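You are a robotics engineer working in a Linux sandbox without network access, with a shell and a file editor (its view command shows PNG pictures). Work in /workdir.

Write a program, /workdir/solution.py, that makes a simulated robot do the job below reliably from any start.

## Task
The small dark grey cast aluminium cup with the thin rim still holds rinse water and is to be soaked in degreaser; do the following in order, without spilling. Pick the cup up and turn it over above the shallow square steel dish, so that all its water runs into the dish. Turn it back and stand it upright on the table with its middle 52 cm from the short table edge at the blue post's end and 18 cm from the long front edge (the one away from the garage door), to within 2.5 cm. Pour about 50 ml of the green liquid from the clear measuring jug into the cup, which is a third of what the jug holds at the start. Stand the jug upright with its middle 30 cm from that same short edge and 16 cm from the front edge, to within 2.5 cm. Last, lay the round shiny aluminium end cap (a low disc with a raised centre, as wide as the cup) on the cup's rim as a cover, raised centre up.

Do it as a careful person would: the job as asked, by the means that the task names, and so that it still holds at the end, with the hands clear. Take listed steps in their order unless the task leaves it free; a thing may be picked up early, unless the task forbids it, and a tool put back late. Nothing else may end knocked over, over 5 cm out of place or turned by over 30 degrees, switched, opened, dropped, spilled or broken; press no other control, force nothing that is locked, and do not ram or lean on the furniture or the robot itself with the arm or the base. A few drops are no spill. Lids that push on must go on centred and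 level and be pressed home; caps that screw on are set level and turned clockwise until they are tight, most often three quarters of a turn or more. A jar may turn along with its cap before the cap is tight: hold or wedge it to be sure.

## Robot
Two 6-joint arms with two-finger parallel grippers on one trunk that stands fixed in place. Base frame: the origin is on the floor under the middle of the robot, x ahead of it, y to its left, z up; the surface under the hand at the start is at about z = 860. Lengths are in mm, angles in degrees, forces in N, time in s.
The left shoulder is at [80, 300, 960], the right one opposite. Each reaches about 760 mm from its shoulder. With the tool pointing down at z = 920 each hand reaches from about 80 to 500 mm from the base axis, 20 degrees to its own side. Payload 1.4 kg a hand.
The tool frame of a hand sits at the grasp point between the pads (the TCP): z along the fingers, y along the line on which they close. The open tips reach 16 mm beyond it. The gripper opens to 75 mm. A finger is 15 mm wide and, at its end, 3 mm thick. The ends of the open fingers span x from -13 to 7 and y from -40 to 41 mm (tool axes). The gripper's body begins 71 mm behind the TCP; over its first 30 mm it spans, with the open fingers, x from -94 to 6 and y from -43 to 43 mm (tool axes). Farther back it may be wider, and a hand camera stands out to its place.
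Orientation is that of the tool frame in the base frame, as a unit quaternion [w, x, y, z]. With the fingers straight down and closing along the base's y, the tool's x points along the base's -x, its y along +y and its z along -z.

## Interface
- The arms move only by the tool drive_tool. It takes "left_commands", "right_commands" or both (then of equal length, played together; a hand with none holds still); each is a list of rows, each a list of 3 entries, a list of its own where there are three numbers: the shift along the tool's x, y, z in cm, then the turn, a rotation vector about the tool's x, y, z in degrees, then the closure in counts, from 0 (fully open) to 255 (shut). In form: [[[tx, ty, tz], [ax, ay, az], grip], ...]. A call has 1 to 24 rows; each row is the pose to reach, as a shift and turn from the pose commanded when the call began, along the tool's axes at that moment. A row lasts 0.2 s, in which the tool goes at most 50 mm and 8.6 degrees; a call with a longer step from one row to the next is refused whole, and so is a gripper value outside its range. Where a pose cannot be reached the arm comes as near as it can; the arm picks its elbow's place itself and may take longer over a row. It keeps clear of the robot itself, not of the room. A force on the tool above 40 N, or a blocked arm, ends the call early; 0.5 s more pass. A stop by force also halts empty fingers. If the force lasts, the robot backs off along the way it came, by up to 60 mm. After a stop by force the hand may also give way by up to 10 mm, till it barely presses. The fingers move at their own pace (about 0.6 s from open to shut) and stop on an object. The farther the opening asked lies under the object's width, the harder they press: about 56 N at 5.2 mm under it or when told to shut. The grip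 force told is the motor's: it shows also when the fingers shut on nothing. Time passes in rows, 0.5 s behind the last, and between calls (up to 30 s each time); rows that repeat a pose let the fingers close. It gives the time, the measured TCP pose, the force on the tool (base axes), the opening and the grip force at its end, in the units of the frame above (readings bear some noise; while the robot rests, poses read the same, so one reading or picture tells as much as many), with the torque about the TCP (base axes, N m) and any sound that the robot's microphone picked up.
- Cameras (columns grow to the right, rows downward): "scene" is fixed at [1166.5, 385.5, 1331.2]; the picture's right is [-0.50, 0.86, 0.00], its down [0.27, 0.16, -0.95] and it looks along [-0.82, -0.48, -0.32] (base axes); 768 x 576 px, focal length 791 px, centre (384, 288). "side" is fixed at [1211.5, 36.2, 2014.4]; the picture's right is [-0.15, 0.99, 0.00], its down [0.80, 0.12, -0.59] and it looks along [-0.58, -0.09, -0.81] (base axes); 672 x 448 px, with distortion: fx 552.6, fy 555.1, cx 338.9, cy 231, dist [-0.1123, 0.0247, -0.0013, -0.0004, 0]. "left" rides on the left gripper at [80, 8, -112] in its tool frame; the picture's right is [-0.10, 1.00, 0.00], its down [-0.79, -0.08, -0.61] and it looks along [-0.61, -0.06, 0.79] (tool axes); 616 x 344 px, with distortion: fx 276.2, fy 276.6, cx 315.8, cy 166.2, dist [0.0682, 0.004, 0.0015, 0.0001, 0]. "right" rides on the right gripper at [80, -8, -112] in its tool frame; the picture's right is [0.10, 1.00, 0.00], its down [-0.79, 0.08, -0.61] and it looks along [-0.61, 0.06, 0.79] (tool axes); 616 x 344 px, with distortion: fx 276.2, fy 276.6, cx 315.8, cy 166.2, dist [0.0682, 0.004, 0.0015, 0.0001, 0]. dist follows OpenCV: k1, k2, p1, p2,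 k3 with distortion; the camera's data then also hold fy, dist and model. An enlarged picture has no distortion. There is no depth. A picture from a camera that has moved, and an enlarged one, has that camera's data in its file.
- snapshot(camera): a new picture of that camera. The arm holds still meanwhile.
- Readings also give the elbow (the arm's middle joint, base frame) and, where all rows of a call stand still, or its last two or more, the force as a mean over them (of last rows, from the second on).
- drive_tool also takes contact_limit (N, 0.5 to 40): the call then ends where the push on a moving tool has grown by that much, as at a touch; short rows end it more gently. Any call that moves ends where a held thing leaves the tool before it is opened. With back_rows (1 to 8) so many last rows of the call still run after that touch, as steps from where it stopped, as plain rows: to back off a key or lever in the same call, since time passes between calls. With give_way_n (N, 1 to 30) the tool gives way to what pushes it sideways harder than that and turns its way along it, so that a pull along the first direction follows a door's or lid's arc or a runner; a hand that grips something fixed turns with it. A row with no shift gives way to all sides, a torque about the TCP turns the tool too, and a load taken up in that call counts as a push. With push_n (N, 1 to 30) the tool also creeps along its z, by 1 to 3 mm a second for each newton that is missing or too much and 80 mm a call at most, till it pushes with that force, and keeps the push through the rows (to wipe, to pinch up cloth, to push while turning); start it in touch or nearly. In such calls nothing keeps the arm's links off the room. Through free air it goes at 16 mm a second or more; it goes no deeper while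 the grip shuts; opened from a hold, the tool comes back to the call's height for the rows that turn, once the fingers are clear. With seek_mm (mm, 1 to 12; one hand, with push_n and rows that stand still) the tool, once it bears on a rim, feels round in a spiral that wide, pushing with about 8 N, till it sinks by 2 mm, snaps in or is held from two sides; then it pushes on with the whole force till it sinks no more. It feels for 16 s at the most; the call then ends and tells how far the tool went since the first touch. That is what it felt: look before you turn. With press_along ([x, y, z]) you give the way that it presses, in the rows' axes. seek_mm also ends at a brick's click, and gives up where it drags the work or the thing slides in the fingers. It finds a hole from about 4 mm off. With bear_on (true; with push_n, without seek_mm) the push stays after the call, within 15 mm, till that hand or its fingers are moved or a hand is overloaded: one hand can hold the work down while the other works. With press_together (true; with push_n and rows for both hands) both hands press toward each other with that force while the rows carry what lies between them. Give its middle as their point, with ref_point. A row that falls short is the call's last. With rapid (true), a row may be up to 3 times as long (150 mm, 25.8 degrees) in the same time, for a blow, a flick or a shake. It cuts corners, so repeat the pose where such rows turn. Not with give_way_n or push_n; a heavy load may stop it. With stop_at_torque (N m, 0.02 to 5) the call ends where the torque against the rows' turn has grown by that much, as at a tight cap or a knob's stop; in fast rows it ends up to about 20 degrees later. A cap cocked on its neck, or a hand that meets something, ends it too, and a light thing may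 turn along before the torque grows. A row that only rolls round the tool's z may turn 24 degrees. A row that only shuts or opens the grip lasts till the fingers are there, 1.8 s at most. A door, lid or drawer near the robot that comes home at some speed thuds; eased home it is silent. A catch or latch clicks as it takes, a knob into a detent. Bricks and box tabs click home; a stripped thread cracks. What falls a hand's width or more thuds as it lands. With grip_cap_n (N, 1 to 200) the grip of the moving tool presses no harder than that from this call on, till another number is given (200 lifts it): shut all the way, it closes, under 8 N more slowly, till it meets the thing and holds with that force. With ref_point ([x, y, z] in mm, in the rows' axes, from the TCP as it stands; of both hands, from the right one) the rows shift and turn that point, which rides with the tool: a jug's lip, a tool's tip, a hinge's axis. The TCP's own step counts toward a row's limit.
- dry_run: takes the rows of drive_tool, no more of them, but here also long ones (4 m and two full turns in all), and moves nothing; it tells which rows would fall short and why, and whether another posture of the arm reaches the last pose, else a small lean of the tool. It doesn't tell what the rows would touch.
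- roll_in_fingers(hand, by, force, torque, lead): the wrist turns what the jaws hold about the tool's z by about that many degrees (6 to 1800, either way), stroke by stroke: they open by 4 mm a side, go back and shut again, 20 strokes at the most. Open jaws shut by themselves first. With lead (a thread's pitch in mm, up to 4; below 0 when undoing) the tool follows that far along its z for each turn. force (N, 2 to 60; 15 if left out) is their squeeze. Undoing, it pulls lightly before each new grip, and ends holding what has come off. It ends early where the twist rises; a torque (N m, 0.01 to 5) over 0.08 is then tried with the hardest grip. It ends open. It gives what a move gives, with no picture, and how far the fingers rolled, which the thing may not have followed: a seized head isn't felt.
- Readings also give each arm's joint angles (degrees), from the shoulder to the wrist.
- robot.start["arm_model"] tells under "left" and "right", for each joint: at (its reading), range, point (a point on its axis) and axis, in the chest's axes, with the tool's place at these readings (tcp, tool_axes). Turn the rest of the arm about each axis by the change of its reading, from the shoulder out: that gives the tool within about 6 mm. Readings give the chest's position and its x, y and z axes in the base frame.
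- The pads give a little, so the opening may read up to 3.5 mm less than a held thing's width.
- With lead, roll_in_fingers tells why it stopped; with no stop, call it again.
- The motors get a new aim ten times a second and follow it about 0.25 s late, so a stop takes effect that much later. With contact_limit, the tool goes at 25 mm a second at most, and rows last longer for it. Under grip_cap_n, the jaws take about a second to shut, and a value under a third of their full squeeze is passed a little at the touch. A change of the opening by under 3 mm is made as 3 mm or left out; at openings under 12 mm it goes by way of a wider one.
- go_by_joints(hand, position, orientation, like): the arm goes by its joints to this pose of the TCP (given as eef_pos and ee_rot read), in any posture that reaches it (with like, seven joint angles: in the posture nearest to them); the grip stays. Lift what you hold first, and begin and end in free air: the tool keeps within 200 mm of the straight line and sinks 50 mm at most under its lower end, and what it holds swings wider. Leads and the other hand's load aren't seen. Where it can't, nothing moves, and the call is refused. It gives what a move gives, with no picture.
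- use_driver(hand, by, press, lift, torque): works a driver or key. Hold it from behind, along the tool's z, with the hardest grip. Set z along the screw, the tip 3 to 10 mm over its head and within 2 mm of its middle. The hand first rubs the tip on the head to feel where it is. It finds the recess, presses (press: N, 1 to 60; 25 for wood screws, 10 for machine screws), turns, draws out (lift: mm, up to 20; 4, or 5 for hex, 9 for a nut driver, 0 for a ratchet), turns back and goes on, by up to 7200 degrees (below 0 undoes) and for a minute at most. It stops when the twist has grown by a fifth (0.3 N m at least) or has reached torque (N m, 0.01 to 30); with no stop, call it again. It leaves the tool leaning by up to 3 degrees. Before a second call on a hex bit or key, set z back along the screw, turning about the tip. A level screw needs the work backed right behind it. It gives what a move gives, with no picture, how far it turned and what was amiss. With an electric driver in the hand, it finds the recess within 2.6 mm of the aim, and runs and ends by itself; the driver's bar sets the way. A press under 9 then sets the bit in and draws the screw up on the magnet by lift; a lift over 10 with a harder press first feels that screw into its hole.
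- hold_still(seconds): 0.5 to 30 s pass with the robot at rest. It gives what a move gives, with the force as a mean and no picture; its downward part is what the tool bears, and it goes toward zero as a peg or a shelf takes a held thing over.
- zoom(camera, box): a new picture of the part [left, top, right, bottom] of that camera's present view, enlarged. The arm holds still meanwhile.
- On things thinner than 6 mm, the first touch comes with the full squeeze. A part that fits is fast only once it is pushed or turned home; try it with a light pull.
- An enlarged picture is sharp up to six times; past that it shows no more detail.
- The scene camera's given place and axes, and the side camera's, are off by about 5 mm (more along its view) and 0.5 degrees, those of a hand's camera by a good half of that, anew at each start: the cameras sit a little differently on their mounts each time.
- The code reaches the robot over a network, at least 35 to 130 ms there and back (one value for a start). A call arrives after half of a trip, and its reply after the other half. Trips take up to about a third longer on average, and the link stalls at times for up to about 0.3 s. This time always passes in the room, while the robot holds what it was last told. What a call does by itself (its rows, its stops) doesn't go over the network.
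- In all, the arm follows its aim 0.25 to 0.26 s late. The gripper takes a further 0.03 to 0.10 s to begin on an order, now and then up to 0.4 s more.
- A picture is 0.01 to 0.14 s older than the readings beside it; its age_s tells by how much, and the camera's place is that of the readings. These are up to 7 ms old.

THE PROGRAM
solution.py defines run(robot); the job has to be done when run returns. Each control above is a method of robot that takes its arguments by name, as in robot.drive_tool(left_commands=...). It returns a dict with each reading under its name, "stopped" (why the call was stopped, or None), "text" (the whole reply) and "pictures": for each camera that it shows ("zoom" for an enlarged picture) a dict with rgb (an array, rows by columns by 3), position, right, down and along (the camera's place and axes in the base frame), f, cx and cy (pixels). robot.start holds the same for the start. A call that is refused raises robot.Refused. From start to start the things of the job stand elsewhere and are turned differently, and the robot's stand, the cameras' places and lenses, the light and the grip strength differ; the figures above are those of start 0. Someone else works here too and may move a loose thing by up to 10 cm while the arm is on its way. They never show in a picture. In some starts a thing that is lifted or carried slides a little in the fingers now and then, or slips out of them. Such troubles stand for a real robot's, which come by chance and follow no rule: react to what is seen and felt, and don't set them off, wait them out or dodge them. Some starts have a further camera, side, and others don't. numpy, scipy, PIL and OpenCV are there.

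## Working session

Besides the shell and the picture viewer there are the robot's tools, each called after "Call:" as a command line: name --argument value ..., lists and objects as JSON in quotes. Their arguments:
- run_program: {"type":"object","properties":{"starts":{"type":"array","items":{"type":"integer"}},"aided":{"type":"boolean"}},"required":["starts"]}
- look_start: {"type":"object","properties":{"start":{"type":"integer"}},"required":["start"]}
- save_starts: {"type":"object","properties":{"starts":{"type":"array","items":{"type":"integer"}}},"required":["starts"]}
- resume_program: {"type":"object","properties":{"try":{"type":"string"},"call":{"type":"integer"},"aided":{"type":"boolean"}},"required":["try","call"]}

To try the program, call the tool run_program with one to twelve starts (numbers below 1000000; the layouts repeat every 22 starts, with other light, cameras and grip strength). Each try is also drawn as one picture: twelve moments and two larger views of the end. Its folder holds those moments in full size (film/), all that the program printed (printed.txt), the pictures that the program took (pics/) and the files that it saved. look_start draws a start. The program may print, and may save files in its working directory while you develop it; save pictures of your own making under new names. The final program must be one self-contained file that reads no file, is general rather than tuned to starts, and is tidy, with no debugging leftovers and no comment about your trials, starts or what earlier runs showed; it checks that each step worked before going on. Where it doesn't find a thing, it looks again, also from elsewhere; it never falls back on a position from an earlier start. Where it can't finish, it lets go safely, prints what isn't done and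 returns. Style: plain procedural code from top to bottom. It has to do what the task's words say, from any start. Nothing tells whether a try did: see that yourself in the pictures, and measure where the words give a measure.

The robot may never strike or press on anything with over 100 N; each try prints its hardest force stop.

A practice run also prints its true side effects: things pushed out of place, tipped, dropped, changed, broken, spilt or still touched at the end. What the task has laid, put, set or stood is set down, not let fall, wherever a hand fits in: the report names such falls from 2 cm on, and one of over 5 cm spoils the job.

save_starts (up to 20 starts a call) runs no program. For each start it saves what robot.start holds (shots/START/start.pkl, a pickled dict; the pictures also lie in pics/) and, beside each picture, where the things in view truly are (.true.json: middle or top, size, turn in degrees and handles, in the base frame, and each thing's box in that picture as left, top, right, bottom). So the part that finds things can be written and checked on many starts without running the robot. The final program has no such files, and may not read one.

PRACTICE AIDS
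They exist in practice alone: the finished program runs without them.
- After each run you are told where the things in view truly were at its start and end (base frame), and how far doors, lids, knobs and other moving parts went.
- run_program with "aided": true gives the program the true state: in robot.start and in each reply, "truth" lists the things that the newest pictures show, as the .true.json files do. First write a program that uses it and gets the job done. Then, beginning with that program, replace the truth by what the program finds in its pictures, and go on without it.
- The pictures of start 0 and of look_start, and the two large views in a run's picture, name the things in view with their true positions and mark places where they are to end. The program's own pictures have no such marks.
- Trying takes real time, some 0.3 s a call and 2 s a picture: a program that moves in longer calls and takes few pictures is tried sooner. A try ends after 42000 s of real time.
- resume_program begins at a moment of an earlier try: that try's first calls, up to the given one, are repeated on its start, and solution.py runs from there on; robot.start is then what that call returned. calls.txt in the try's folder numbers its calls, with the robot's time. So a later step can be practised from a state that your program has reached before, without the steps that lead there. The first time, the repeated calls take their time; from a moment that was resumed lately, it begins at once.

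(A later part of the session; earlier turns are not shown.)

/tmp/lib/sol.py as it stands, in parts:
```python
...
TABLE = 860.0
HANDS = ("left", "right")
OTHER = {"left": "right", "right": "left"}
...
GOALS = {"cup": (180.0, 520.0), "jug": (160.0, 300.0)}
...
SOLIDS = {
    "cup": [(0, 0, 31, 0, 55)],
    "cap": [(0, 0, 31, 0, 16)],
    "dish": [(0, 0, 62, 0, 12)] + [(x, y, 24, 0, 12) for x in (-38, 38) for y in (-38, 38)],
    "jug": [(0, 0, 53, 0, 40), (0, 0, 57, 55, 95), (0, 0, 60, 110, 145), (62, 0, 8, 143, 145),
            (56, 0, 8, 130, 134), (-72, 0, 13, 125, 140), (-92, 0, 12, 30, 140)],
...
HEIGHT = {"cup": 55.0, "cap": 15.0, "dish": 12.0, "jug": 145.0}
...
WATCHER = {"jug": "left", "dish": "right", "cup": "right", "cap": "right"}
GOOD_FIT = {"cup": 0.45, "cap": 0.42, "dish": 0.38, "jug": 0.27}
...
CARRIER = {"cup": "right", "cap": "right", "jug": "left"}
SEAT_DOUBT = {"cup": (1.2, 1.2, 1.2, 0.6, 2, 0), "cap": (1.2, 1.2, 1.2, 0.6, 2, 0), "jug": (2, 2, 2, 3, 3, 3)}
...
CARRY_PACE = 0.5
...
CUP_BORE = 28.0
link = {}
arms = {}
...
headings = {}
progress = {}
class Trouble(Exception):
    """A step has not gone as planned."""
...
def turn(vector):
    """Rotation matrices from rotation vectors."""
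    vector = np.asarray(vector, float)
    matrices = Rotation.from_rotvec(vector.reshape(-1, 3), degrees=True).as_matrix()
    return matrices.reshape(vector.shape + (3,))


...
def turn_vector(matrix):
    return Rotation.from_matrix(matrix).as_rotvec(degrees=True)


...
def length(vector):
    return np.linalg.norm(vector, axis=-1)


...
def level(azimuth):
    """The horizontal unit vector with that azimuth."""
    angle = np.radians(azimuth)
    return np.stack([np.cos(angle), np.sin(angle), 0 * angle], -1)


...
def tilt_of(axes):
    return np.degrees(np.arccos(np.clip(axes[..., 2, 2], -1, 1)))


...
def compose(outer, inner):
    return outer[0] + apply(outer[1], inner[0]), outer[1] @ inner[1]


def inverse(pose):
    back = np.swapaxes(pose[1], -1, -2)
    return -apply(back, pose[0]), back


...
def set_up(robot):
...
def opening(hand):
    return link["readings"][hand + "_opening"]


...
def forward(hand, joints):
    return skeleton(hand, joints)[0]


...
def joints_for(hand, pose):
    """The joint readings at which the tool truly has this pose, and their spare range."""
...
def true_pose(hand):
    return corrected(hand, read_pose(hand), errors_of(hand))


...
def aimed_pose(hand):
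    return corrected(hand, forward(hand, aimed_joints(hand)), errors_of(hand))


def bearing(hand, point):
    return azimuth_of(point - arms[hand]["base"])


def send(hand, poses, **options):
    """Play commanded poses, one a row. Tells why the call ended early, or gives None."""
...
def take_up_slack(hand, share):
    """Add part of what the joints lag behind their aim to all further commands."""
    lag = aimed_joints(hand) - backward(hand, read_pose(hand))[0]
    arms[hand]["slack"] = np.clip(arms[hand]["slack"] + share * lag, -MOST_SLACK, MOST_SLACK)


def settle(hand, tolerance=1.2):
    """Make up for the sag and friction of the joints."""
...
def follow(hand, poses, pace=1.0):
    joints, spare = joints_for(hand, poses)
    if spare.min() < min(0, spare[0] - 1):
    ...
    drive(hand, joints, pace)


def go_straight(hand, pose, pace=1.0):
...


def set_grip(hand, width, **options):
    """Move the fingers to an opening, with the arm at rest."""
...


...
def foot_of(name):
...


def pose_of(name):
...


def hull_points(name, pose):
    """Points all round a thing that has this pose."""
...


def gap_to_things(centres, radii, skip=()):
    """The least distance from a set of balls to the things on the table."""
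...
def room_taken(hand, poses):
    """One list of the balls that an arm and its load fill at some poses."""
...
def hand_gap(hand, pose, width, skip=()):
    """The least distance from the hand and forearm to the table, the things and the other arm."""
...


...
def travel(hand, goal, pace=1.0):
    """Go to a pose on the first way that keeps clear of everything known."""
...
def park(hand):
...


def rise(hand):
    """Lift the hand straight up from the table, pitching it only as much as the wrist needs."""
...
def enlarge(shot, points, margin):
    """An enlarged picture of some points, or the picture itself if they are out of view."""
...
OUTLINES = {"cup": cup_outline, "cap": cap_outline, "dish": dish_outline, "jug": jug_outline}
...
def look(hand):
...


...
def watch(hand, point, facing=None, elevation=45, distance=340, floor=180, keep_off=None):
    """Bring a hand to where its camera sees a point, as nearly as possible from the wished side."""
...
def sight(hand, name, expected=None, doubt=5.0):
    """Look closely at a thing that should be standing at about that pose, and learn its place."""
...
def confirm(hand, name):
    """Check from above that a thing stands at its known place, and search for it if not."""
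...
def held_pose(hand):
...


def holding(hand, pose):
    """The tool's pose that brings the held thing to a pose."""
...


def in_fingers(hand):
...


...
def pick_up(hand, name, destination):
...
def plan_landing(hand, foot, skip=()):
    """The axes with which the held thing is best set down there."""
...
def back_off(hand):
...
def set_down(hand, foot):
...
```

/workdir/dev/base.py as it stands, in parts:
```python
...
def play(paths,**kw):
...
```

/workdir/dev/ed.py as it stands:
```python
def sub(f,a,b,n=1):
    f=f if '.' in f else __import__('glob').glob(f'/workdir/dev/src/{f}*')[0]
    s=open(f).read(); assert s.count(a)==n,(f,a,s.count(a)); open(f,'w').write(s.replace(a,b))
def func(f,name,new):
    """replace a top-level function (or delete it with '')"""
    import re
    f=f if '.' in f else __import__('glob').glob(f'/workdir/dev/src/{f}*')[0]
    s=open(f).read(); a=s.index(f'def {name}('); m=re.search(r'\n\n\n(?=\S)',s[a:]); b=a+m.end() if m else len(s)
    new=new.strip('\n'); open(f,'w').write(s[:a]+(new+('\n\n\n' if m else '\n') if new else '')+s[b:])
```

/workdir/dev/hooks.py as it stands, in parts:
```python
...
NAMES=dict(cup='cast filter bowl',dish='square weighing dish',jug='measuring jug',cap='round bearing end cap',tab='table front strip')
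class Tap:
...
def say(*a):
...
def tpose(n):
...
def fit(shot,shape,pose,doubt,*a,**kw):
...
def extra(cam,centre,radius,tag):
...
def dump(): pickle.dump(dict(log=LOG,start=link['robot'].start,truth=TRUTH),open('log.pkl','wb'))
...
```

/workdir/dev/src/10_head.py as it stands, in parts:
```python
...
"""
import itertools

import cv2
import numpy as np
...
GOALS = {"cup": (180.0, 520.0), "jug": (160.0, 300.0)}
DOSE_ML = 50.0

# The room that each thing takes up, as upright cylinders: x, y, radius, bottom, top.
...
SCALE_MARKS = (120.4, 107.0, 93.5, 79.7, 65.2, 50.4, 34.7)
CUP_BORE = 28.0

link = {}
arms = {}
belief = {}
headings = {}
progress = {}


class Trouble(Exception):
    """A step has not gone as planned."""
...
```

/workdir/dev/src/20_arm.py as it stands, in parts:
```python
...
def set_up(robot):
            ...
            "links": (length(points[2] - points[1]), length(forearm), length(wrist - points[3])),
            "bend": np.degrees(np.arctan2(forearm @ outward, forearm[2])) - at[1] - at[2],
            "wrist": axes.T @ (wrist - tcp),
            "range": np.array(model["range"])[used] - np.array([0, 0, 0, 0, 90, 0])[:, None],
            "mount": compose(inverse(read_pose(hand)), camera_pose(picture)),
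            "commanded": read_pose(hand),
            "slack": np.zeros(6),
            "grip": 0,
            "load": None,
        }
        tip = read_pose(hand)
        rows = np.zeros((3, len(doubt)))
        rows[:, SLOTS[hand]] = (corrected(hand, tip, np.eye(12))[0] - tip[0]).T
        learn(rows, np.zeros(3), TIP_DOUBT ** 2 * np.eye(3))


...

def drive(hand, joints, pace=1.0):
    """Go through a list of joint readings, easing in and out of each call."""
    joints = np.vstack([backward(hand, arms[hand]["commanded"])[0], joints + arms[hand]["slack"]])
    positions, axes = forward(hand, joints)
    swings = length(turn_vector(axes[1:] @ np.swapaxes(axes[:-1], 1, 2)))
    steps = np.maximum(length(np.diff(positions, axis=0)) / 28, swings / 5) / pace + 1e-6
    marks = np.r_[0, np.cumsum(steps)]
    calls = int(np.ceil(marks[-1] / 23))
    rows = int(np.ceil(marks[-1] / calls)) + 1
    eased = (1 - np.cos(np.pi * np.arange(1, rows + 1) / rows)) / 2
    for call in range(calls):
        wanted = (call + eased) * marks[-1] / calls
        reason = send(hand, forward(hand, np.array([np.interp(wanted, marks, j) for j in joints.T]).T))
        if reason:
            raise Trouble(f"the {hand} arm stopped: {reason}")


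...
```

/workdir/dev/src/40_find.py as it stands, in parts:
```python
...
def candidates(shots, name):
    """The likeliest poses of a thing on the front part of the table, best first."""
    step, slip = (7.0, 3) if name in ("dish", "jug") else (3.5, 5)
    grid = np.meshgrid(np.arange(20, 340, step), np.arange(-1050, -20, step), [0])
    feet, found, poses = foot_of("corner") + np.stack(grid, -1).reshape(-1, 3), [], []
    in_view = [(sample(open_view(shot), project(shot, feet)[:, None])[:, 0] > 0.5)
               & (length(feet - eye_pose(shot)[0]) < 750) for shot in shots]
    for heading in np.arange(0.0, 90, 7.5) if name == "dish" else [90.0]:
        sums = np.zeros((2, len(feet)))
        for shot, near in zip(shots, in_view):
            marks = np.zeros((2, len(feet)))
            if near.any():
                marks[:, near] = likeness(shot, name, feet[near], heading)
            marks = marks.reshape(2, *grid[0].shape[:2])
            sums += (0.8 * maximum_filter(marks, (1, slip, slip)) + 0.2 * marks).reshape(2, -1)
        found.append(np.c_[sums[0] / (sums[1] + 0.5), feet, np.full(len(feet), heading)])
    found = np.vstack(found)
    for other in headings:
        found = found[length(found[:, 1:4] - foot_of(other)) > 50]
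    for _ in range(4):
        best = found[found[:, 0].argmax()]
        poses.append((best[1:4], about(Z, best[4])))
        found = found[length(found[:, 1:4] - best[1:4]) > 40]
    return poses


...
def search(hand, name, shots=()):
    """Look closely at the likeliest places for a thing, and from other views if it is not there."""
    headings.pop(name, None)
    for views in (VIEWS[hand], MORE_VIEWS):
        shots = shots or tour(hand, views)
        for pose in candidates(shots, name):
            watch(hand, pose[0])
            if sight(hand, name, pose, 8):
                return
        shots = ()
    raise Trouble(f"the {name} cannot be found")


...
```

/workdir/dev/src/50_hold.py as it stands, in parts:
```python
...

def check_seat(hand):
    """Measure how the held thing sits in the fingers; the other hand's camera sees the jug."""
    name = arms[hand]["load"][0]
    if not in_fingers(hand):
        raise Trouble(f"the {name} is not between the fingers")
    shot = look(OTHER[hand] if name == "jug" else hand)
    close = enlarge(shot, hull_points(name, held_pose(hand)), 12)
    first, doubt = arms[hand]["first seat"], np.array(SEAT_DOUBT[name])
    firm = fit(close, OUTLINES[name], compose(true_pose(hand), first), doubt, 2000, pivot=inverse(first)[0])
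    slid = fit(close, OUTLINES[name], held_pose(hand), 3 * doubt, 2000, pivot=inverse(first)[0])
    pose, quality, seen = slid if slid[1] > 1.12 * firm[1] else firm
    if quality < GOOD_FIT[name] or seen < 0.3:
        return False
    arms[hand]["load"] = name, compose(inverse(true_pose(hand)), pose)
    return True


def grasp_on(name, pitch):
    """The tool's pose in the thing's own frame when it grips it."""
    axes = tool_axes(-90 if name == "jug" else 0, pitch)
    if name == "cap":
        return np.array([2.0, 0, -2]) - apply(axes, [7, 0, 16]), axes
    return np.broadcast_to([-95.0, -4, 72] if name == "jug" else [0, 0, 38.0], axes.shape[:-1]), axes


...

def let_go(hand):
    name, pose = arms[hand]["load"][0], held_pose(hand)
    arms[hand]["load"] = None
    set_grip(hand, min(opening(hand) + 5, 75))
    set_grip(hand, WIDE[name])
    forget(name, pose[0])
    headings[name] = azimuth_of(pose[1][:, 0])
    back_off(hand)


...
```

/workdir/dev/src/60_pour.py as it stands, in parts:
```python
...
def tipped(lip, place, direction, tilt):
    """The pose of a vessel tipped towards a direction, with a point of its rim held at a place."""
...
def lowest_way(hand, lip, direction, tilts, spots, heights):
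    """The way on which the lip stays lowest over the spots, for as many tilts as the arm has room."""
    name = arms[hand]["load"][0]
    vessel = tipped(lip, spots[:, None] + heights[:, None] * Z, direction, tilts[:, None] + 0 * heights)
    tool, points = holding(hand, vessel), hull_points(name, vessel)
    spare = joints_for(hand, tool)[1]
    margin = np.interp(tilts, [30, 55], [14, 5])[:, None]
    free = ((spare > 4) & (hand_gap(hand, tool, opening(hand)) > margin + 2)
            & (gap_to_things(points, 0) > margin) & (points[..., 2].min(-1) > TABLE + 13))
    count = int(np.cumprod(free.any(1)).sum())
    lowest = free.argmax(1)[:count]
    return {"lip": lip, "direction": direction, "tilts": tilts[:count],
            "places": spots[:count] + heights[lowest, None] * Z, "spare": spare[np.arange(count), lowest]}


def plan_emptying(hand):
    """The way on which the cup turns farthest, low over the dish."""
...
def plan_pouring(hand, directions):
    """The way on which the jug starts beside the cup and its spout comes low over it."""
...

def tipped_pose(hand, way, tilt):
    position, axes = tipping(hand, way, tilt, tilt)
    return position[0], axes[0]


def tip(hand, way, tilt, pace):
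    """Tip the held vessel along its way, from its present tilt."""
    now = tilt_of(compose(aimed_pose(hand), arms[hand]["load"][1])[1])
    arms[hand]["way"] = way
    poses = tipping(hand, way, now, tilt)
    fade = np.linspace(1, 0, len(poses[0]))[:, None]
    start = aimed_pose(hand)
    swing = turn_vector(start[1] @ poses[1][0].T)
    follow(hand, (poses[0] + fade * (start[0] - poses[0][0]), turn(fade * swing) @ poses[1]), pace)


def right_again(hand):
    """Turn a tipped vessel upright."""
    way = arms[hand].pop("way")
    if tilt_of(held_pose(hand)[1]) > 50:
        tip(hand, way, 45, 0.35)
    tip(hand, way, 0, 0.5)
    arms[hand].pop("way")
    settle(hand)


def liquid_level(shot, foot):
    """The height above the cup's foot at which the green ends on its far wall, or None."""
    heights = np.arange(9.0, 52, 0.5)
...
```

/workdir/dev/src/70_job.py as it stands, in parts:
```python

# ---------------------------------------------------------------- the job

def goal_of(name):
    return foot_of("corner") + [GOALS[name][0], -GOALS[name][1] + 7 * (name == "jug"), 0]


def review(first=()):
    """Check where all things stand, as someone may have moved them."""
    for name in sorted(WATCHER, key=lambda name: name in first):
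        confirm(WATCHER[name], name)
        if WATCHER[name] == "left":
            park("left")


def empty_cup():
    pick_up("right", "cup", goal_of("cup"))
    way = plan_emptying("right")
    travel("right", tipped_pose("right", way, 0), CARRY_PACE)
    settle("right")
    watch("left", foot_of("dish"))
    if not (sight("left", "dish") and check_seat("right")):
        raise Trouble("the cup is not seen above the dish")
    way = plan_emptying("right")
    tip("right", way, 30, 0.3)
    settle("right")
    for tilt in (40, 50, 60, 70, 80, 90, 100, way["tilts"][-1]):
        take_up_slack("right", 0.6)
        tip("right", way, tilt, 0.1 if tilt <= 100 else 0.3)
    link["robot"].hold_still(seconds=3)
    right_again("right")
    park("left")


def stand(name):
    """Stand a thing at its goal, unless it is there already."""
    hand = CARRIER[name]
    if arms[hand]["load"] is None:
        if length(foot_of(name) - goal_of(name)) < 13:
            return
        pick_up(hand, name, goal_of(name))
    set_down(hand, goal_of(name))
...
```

```bash
cd /workdir/dev; cp -r src /tmp/src_014; python - <<'E'
from ed import *
sub('10','import itertools\n','import itertools\nfrom contextlib import suppress\n')
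sub('10','''CUP_BORE = 28.0
''','''CUP_BORE = 28.0
CUP_FLOOR = 7.5

# The full jug begins to pour at ONSET, and each further degree frees so many ml. A brisk tip
# from BRINK and back lets a share of that run out.
BRINK = 61.0
ONSET = 67.8
ML_PER_DEGREE = 9.2
SHARE = 0.62
''')
sub('40','''    for other in headings:
        found''','''    for other in set(headings) - {name}:
        found''')
sub('40','''    headings.pop(name, None)
    for views''','''    progress.pop(name + " raised", None)
    for views''')
func('50','check_seat','''
def check_seat(hand):
    """Measure how the held thing sits in the fingers; the other hand's camera sees the jug."""
    arm = arms[hand]
    name = arm["load"][0]
    if not in_fingers(hand):
        raise Trouble(f"the {name} is not between the fingers")
    close = enlarge(look(OTHER[hand] if name == "jug" else hand), hull_points(name, held_pose(hand)), 12)
    doubt, pivot = np.array(SEAT_DOUBT[name]), inverse(arm["firm seat"])[0]
    firm = fit(close, OUTLINES[name], compose(true_pose(hand), arm["firm seat"]), doubt, 2000, pivot=pivot)
    slid = fit(close, OUTLINES[name], held_pose(hand), 3 * doubt, 2000, pivot=pivot)
    has_slid = slid[1] > firm[1] + 0.07
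    pose, quality, seen = slid if has_slid else firm
    if quality < GOOD_FIT[name] or seen < 0.3:
        return False
    arm["load"] = name, compose(inverse(true_pose(hand)), pose)
    if has_slid:
        arm["firm seat"] = arm["load"][1]
    return True
''')
sub('50','"first seat"','"firm seat"',3)
sub('50','else [0, 0, 38.0], axes.shape[:-1])','else [3.0, 0, 36], axes.shape[:-1])')
sub('50','''def let_go(hand):''','''def free_spot(name, wished, most):
    """The place nearest to a wished one, and at most so far off, where a thing has room to stand."""
    offsets = np.vstack([reach * level(np.arange(0.0, 360, 30)) for reach in np.linspace(0, most, 7)])
    room = gap_to_things((wished + offsets)[:, None], SOLIDS[name][0][2], (name,))
    room = np.minimum(room, wished[0] + offsets[:, 0] - foot_of("corner")[0] - 70)
    best = (np.minimum(room, 30) - 10 * length(offsets) / most).argmax()
    if room[best] < 3:
        raise Trouble(f"there is no room to stand the {name}")
    return wished + offsets[best]


def let_go(hand):''')
sub('50','''    arms[hand]["load"] = None
    set_grip(hand, min(opening(hand) + 5, 75))
''','''    arms[hand].update(load=None, way=None)
    if name == "cap":
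        progress["cap raised"] = HEIGHT["cup"] * (length((pose[0] - foot_of("cup"))[:2]) < 30)
    set_grip(hand, min(opening(hand) + 5, 75))
''')
sub('20','''            "load": None,
''','''            "load": None,
            "way": None,
''')
sub('60','''    free = ((spare > 4) & (hand_gap(hand, tool, opening(hand)) > margin + 2)
            & (gap_to_things(points, 0) > margin) & (points[..., 2].min(-1) > TABLE + 13))''','''    floor = TABLE + np.interp(tilts, [45, 60], [24, 13])[:, None]
    free = ((spare > 4) & (hand_gap(hand, tool, opening(hand)) > margin + 2)
            & (gap_to_things(points, 0) > margin) & (points[..., 2].min(-1) > floor))''')
func('60','tipping','''
def tipping(hand, way, tilts):
    """The tool's poses at some tilts on a way of tipping."""
    places = np.stack([np.interp(tilts, way["tilts"], values) for values in way["places"].T], -1)
    return holding(hand, tipped(way["lip"], places, way["direction"], tilts))
''')
func('60','tipped_pose','')
func('60','tip','''
def tip(hand, way, tilt, pace):
    """Tip the held vessel along its way, in stages, making up for the joints' lag after each."""
    arms[hand]["way"] = way
    now = tilt_of(compose(aimed_pose(hand), arms[hand]["load"][1])[1])
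    stages = np.linspace(now, tilt, 2 + int(abs(tilt - now) / 12))
    fade = np.linspace(1, 0, 7)[:, None]
    for first, last in zip(stages, stages[1:]):
        if not in_fingers(hand):
            raise Trouble(f"the {arms[hand]['load'][0]} has left the fingers")
        take_up_slack(hand, 0.6)
        start, (positions, axes) = aimed_pose(hand), tipping(hand, way, np.linspace(first, last, 7))
        swing = turn_vector(start[1] @ axes[0].T)
        follow(hand, (positions + fade * (start[0] - positions[0]), turn(fade * swing) @ axes), pace)


def tip_briskly(hand, way, tilt):
    """Tip the jug from the brink to a tilt and back in one go, so that its stream does not cling."""
    eased = (1 - np.cos(np.pi * np.arange(1, 9) / 8)) / 2
    tilts = np.r_[BRINK + (tilt - BRINK) * eased, np.full(6, tilt), tilt + (BRINK - 5 - tilt) * eased]
    take_up_slack(hand, 0.6)
    play(hand, joints_for(hand, tipping(hand, way, tilts))[0] + arms[hand]["slack"])
''')
func('60','right_again','''
def right_again(hand):
    """Turn a tipped vessel upright."""
    tip(hand, arms[hand]["way"], 0, 0.4)
    arms[hand]["way"] = None
    settle(hand)
''')
sub('20','''def drive(hand, joints, pace=1.0):''','''def play(hand, joints):
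    reason = send(hand, forward(hand, joints))
    if reason:
        raise Trouble(f"the {hand} arm stopped: {reason}")


def drive(hand, joints, pace=1.0):''')
sub('20','''        reason = send(hand, forward(hand, np.array([np.interp(wanted, marks, j) for j in joints.T]).T))
        if reason:
            raise Trouble(f"the {hand} arm stopped: {reason}")
''','''        play(hand, np.array([np.interp(wanted, marks, angles) for angles in joints.T]).T)
''')
open('src/60_pour.py','a').write('''

def measure_liquid(hand):
    """The ml of green liquid in the cup, or None if they cannot be seen."""
    close = enlarge(look(hand), hull_points("cup", pose_of("cup")), 10)
    pose, quality, _ = fit(close, cup_outline, pose_of("cup"), [2, 2, 2, 0, 0, 0])
    height = liquid_level(close, pose[0]) if quality > GOOD_FIT["cup"] else None
    return None if height is None else np.pi * CUP_BORE ** 2 * (height - CUP_FLOOR) / 1000
''')
open('src/70_job.py','w').write('''

# ---------------------------------------------------------------- the job

def goal_of(name):
    from_front, from_side = GOALS[name]
    return foot_of("corner") + [from_front, GOAL_TRIM[name] - from_side, 0]


def at_goal(name):
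    return length(foot_of(name) - goal_of(name)) < 15


def review(next_up=None):
    """Check where all things stand, as someone may have moved them."""
    for name in sorted(WATCHER, key=lambda name: name == next_up):
        confirm(WATCHER[name], name)
        if WATCHER[name] == "left":
            park("left")


def empty_cup():
    pick_up("right", "cup", goal_of("cup"))
    travel("right", tipping("right", plan_emptying("right"), 0.0), CARRY_PACE)
    settle("right")
    watch("left", foot_of("dish"))
    if not (sight("left", "dish") and check_seat("right")):
        raise Trouble("the cup is not seen above the dish")
    way = plan_emptying("right")
    tip("right", way, 30, 0.3)
    settle("right")
    tip("right", way, 100, 0.1)
    tip("right", way, way["tilts"][-1], 0.3)
    link["robot"].hold_still(seconds=3)
    right_again("right")
    park("left")


def stand(name):
    """Stand a thing at its goal, unless it is there already."""
    hand = CARRIER[name]
    if arms[hand]["load"] is None:
        if at_goal(name):
            return
        park(OTHER[hand])
        pick_up(hand, name, goal_of(name))
    set_down(hand, free_spot(name, goal_of(name), 9))
    park(OTHER[hand])
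    confirm(hand, name)
    park(hand)
    if not at_goal(name):
        raise Trouble(f"the {name} does not stand at its goal")


def pour_once(way):
    """Tip the jug over the cup for what is still missing, and measure what the cup then holds."""
    if not sight("right", "cup"):
        raise Trouble("the cup is not where it was")
    for tilt in (0, 35, 50, BRINK - 3, BRINK - 3):
        tip("left", way, tilt, 0.3 if tilt < 40 else 0.15)
        settle("left")
        if not check_seat("left"):
            raise Trouble("the jug is not seen beside the cup")
        way = plan_pouring("left", [way["direction"]])
    tip("left", way, BRINK, 0.1)
    before, onset = progress.get("poured", 0), progress.get("onset", ONSET)
    tilt = min(onset + (before + (DOSE_ML - 2 - before) / SHARE) / ML_PER_DEGREE, way["tilts"][-1])
    progress["poured"] = DOSE_ML - 2
    tip_briskly("left", way, tilt)
    right_again("left")
    after = measure_liquid("right")
    if after is None:
        watch("right", foot_of("cup") + 30 * Z, elevation=55, distance=280, floor=100)
        after = measure_liquid("right")
    if after is not None:
        onset_seen = tilt - (before + (after - before) / SHARE) / ML_PER_DEGREE
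        progress.update(poured=after, onset=min(onset_seen, onset + 4))


def dose():
    if progress.get("poured", 0) > ENOUGH_ML:
        return
    review("jug")
    stand("cup")
    park("right")
    pick_up("left", "jug", goal_of("jug"))
    way = plan_pouring("left", bearing("left", foot_of("cup")) + np.arange(40.0, 121, 10))
    travel("left", tipping("left", way, 0.0), CARRY_PACE)
    settle("left")
    for _ in range(3):
        swept = room_taken("left", tipping("left", way, np.linspace(0, 80, 8)))
        watch("right", foot_of("cup") + HEIGHT["cup"] * Z, way["direction"] + 70, 48, 300, 100, swept)
        pour_once(way)
        if progress["poured"] > ENOUGH_ML:
            return
    raise Trouble("too little liquid has run into the cup")


def covered():
    return length(foot_of("cap") - foot_of("cup") - HEIGHT["cup"] * Z) < 6


def cover_cup():
    if covered():
        return
    review("cap")
    stand("cup")
    stand("jug")
    pick_up("right", "cap", foot_of("cup") + HEIGHT["cup"] * Z)
    upright = plan_landing("right", foot_of("cup") + HEIGHT["cup"] * Z, ("cup",))

    def above_rim(height):
        return holding("right", (foot_of("cup") + (HEIGHT["cup"] + height) * Z, upright))

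    travel("right", above_rim(30), CARRY_PACE)
    for height in (30, 10):
        go_straight("right", above_rim(height), 0.2)
        settle("right")
        if not (check_seat("right") and sight("right", "cup")):
            raise Trouble("the cap is not seen above the cup")
    go_straight("right", above_rim(6), 0.1)
    settle("right")
    go_straight("right", above_rim(-3), 0.08)
    let_go("right")
    confirm("right", "cap")
    park("right")
    if not covered():
        raise Trouble("the cap does not lie on the cup's rim")


def free_hand(hand):
    """Bring a hand up from the table, with what it still holds upright."""
    arm = arms[hand]
    if arm["load"] and not in_fingers(hand):
        let_go(hand)
    elif arm["way"]:
        right_again(hand)
    elif not arm["load"] and aimed_pose(hand)[0][2] < TABLE + 100:
        with suppress(Trouble):
            back_off(hand)
    if not arm["load"]:
        rise(hand)


def recover():
    """Get back to empty hands and known places."""
    for hand in HANDS:
        free_hand(hand)
    for hand in HANDS:
        if arms[hand]["load"]:
            held = arms[hand]["load"][0]
            for name in set(WATCHER) - {held}:
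                with suppress(Trouble):
                    confirm(OTHER[hand], name)
            park(OTHER[hand])
            set_down(hand, free_spot(held, foot_of(held) * [1, 1, 0] + TABLE * Z, 90))
    for hand in HANDS:
        park(hand)
    if len(headings) == len(WATCHER):
        review()


def attempt(step):
    """Try a step a few times, and tell whether it has worked."""
    for count in range(4):
        try:
            if count:
                recover()
            step()
            return True
        except (Trouble, link["robot"].Refused) as trouble:
            print(f"Trouble: {trouble}.")
    return False


def give_up():
    """Lower what is held onto the table, let go and bring the hands clear."""
    for hand in HANDS:
        with suppress(Trouble, link["robot"].Refused):
            free_hand(hand)
        with suppress(Trouble, link["robot"].Refused):
            if arms[hand]["load"]:
                name, (foot, axes) = arms[hand]["load"][0], held_pose(hand)
                spot = free_spot(name, foot * [1, 1, 0] + TABLE * Z, 120)
                travel(hand, holding(hand, (spot + 20 * Z, axes)), CARRY_PACE)
                go_straight(hand, holding(hand, (spot - 3 * Z, axes)), 0.1)
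                let_go(hand)
            park(hand)


def run(robot):
    set_up(robot)
    steps = [("finding the things", survey),
             ("emptying the cup", empty_cup),
             ("standing the cup at its place", lambda: stand("cup")),
             ("pouring the degreaser", dose),
             ("standing the jug at its place", lambda: stand("jug")),
             ("covering the cup", cover_cup)]
    for number, (_, step) in enumerate(steps):
        if not attempt(step):
            give_up()
            print("Not done:", ", ".join(words for words, _ in steps[number:]) + ".")
            return
    print(f"Done. The cup holds about {progress['poured']:.0f} ml.")
''')
sub('10','''DOSE_ML = 50.0
''','''GOAL_TRIM = {"cup": 5.0, "jug": 12.0}
DOSE_ML = 50.0
ENOUGH_ML = 43.0
''')
E
cat > x7.py <<'E'

def report():
    if NAMES['tab'] in TRUTH: say('corner',foot_of('corner')[:2]-(np.array(TRUTH[NAMES['tab']]['top'][:2])+[-135,790]),*[f"{n} {(foot_of(n)-tpose(n)[0])[:2].round(1)}" for n in headings])
def st(h,tag):
    r=link['readings']; a=aimed_pose(h); t=true_pose(h); o=[]
    if arms[h]['load']:
        n,seat=arms[h]['load']; p=compose(t,seat); o=[n,'at',p[0],'tilt',tilt_of(p[1])]
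        if NAMES[n] in TRUTH: T=TRUTH[NAMES[n]]; o+=['true',T.get('tilt'),'cerr',p[0]+p[1]@[-15*(n=='jug'),0,HEIGHT[n]/2]-T['centre']]
    say(tag,h,'err',t[0]-a[0],'F',np.array(r[h+'_contact_force']),'open',opening(h),*o)
def wrap(name,after=None,before=None):
    f=globals()[name]
    def g(*a,**k):
        if before: before(*a)
        try: r=f(*a,**k)
        except Trouble as e: say('TROUBLE in',name,e); raise
        if after: after(r,*a)
        return r
    g.__name__=name; globals()[name]=g
wrap('tip',lambda r,h,w,t,p: st(h,f'tip {t}'))
wrap('tip_briskly',lambda r,h,w,t: (st(h,f'brisk {t:.2f}'),extra('scene',foot_of('cup')+40*Z,110,'poured')),lambda h,w,t: st(h,'brink'))
wrap('measure_liquid',lambda r,h: say('MEASURED',r))
wrap('pick_up',lambda r,h,n,d: st(h,'picked'),lambda h,n,d: say('PICK',n))
wrap('let_go',None,lambda h: st(h,'let go'))
wrap('search',None,lambda h,n,*a: say('SEARCH',n))
wrap('recover',None,lambda: say('RECOVER'))
for n in ('survey','empty_cup','stand','dose','cover_cup'): wrap(n,lambda r,*a,n=n: (say('DONE',n,*a),report()))
_run=run
def run(robot):
    try:
        _run(Tap(robot))
        if len(headings)==4: extra('scene',foot_of('jug')+30*Z,80,'jug'); extra('scene',foot_of('cup')+30*Z,80,'cup'); extra('side',foot_of('cup')+30*Z,350,'end')
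    finally: dump()
E
./build.sh hooks.py x7.py; cat t_plan.py
```

```text
built 1627 lines
from off import *
import json,glob
def layout(i):
    st=pickle.load(open(f'/workdir/shots/{i}/start.pkl','rb')); T={}
    for f in glob.glob(f'/workdir/shots/{i}/pics/*.true.json'):
        for t in json.load(open(f))['things']: T[t['name']]=t
    set_up(Fake(st)); link['readings']=dict(st)
    for n in SOLIDS:
        p,R=tpose(T,n); forget(n,p); headings[n]=azimuth_of(R[:,0])
    forget('corner',tcorner(T))
    for h in HANDS: put(h,polar_pose(h,*PARKED))
    return T
def put(h,pose):
    x,y,z,w=Rotation.from_matrix(pose[1]).as_quat(); link['readings'].update({h+'_eef_pos':pose[0],h+'_ee_rot':[w,x,y,z]}); arms[h]['commanded']=pose
def fdrive(h,j,pace=1): put(h,forward(h,j[-1]))
sol.drive=fdrive
def eye(h,p):
    v=compose(true_pose(h),arms[h]['mount'])[0]-p; return f"az{azimuth_of(-v):.0f} el{np.degrees(np.arcsin(v[2]/length(v))):.0f} d{length(v):.0f}"
if __name__=='__main__':
  for i in map(int,sys.argv[1:]) if sys.argv[1:] else range(22):
   o=f'{i}'
   try:
    layout(i); t0=time.time()
    for h in HANDS: [travel(h,polar_pose(h,*v)) for v in VIEWS[h]+MORE_VIEWS+[PARKED]]
    for n,h in WATCHER.items(): watch(h,foot_of(n)); travel(h,polar_pose(h,*PARKED))
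    g=plan_grasp('right','cup',goal_of('cup')); arms['right']['load']='cup',inverse(grasp_on('cup',g[0])); link['readings']['right_opening']=62
    w=plan_emptying('right'); o+=f" cup p{g[0]:.0f} | psi {azimuth_of(w['lip']):.0f} d{w['direction']-bearing('right',foot_of('dish')):.0f} max{w['tilts'][-1]:.0f} H{(w['places'][[0,8,12,16,20,-1],2]-TABLE).astype(int)}"
    put('right',tipped_pose('right',w,0)); watch('left',foot_of('dish')); o+=' '+eye('left',foot_of('dish'))
    for h in HANDS: put(h,polar_pose(h,*PARKED))
    arms['right']['load']=None; forget('cup',goal_of('cup')); link['readings']['right_opening']=75
    g=plan_grasp('left','jug',goal_of('jug')); arms['left']['load']='jug',inverse(grasp_on('jug',g[0])); link['readings']['left_opening']=11
    h='left'; w=plan_pouring(h,bearing(h,foot_of('cup'))+np.arange(40.,121,10)); o+=f" | jug p{g[0]:.0f} d{w['direction']:.0f} s{w['spare'].min():.0f} H{(w['places'][[0,4,8,12,13,14,15],2]-TABLE).astype(int)}"
    put(h,tipped_pose(h,w,0)); watch('right',foot_of('cup')+55*Z,w['direction']+70,48,300,100,room_taken(h,tuple(a[::6] for a in tipping(h,w,0,80)))); o+=' '+eye('right',foot_of('cup')+55*Z)
    for h in HANDS: put(h,polar_pose(h,*PARKED))
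    arms['left']['load']=None; forget('jug',goal_of('jug'))
    g=plan_grasp('right','cap',goal_of('cup')+55*Z); o+=f"| cap p{g[0]:.0f} s{g[1]-bearing('right',foot_of('cap')):.0f}"
   except Trouble as e: o+=f' TROUBLE {e}'
   print(o,round(time.time()-t0,1))
```

```bash
cd /workdir/dev; sed -i 's/tipped_pose(\(.right.\|h\),w,0)/tipping(\1,w,0.0)/g; s/tuple(a\[::6\] for a in tipping(h,w,0,80))/tipping(h,w,np.linspace(0,80,8))/' t_plan.py; (python t_plan.py $(seq 0 10) > /tmp/p1.txt &  python t_plan.py $(seq 11 21) > /tmp/p2.txt; wait); cat /tmp/p1.txt /tmp/p2.txt
```

```text
0 cup p52 | psi -30 d-95 max130 H[82 70 46 30 42 86] az-52 el45 d510 | jug p66 d26 s26 H[170 154 124  72  62  62  62] az96 el48 d350| cap p45 s0 5.8
1 cup p52 | psi -30 d-95 max130 H[82 70 46 30 34 82] az-48 el40 d510 | jug p66 d34 s25 H[170 154 124  72  62  62  62] az104 el48 d350| cap p45 s0 5.7
2 cup p52 | psi -30 d-95 max130 H[82 70 46 30 34 82] az-52 el40 d510 | jug p66 d30 s26 H[170 154 124  72  62  62  62] az100 el48 d350| cap p45 s0 5.8
3 cup p52 | psi -30 d-95 max130 H[82 70 46 30 42 82] az-51 el40 d510 | jug p66 d27 s25 H[170 154 124  72  62  62  62] az87 el48 d350| cap p45 s0 5.8
4 cup p52 | psi -30 d-95 max130 H[82 70 46 30 42 86] az-52 el45 d510 | jug p66 d32 s24 H[170 154 124  72  62  62  62] az92 el43 d350| cap p45 s0 5.8
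5 cup p52 | psi -30 d-95 max130 H[82 70 46 30 42 86] az-49 el40 d510 | jug p66 d30 s26 H[170 154 124  72  62  62  62] az100 el48 d350| cap p45 s0 6.0
6 cup p52 | psi -30 d-85 max130 H[82 70 46 30 34 82] az-45 el45 d510 | jug p66 d36 s26 H[170 154 124  72  62  62  62] az96 el43 d350| cap p51 s-5 5.9
7 cup p52 | psi -30 d-95 max130 H[82 70 46 30 42 86] az-48 el40 d510 | jug p66 d34 s25 H[170 154 124  72  62  62  62] az104 el48 d350| cap p45 s0 6.0
8 cup p52 | psi -30 d-95 max130 H[82 70 46 30 38 86] az-50 el45 d510 | jug p66 d27 s25 H[170 154 124  72  62  62  62] az87 el48 d350| cap p45 s0 6.0
9 cup p52 | psi -30 d-85 max130 H[82 70 46 30 42 86] az-54 el40 d590 | jug p66 d26 s26 H[170 154 124  72  62  62  62] az96 el48 d350| cap p45 s0 6.0
10 cup p52 | psi -30 d-95 max130 H[82 70 46 30 42 86] az-51 el45 d510 | jug p66 d30 s26 H[176 158 124  72  62  62  62] az100 el48 d350| cap p45 s0 6.0
11 cup p52 | psi -30 d-95 max130 H[82 70 46 30 42 86] az-56 el40 d510 | jug p66 d26 s26 H[170 154 124  72  62  62  62] az96 el48 d350| cap p45 s0 5.8
12 cup p52 | psi -40 d-85 max125 H[82 70 46 30 38 82] az-41 el45 d510 | jug p66 d36 s26 H[170 154 124  72  62  62  62] az96 el43 d350| cap p51 s0 5.9
13 cup p52 | psi -30 d-95 max130 H[82 70 46 30 42 86] az-48 el40 d510 | jug p66 d34 s25 H[170 154 124  72  62  62  62] az104 el48 d350| cap p45 s0 5.9
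14 cup p52 | psi -30 d-95 max130 H[82 70 46 30 34 82] az-45 el40 d510 | jug p66 d36 s26 H[170 154 124  72  62  62  62] az96 el43 d350| cap p51 s-15 5.9
15 cup p52 | psi -30 d-95 max130 H[82 70 46 30 34 82] az-55 el45 d510 | jug p66 d26 s26 H[170 154 124  72  62  62  62] az96 el48 d350| cap p45 s0 5.8
16 cup p55 | psi -30 d-95 max130 H[82 70 46 30 34 78] az-49 el40 d510 | jug p66 d34 s19 H[170 154 124  72  62  62  62] az74 el43 d400| cap p54 s-10 5.9
17 cup p52 | psi -30 d-95 max130 H[82 70 46 30 34 82] az-55 el40 d510 | jug p66 d28 s27 H[170 154 124  72  62  62  62] az88 el43 d350| cap p45 s0 5.9
18 cup p52 | psi -30 d-95 max130 H[82 70 46 30 34 82] az-52 el40 d510 | jug p66 d32 s24 H[176 154 124  72  62  62  62] az92 el43 d350| cap p45 s0 5.8
19 cup p52 | psi -30 d-95 max130 H[82 70 46 30 42 86] az-52 el45 d510 | jug p66 d32 s26 H[170 154 124  72  62  62  62] az102 el43 d350| cap p48 s0 5.9
20 cup p55 | psi -30 d-85 max130 H[82 70 46 30 30 78] az-53 el45 d510 | jug p66 d26 s26 H[170 154 124  72  62  62  62] az96 el48 d350| cap p45 s0 5.9
21 cup p52 | psi -30 d-85 max130 H[82 70 46 30 34 82] az-53 el40 d510 | jug p66 d30 s26 H[170 154 124  72  62  62  62] az100 el48 d350| cap p45 s0 5.9
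```

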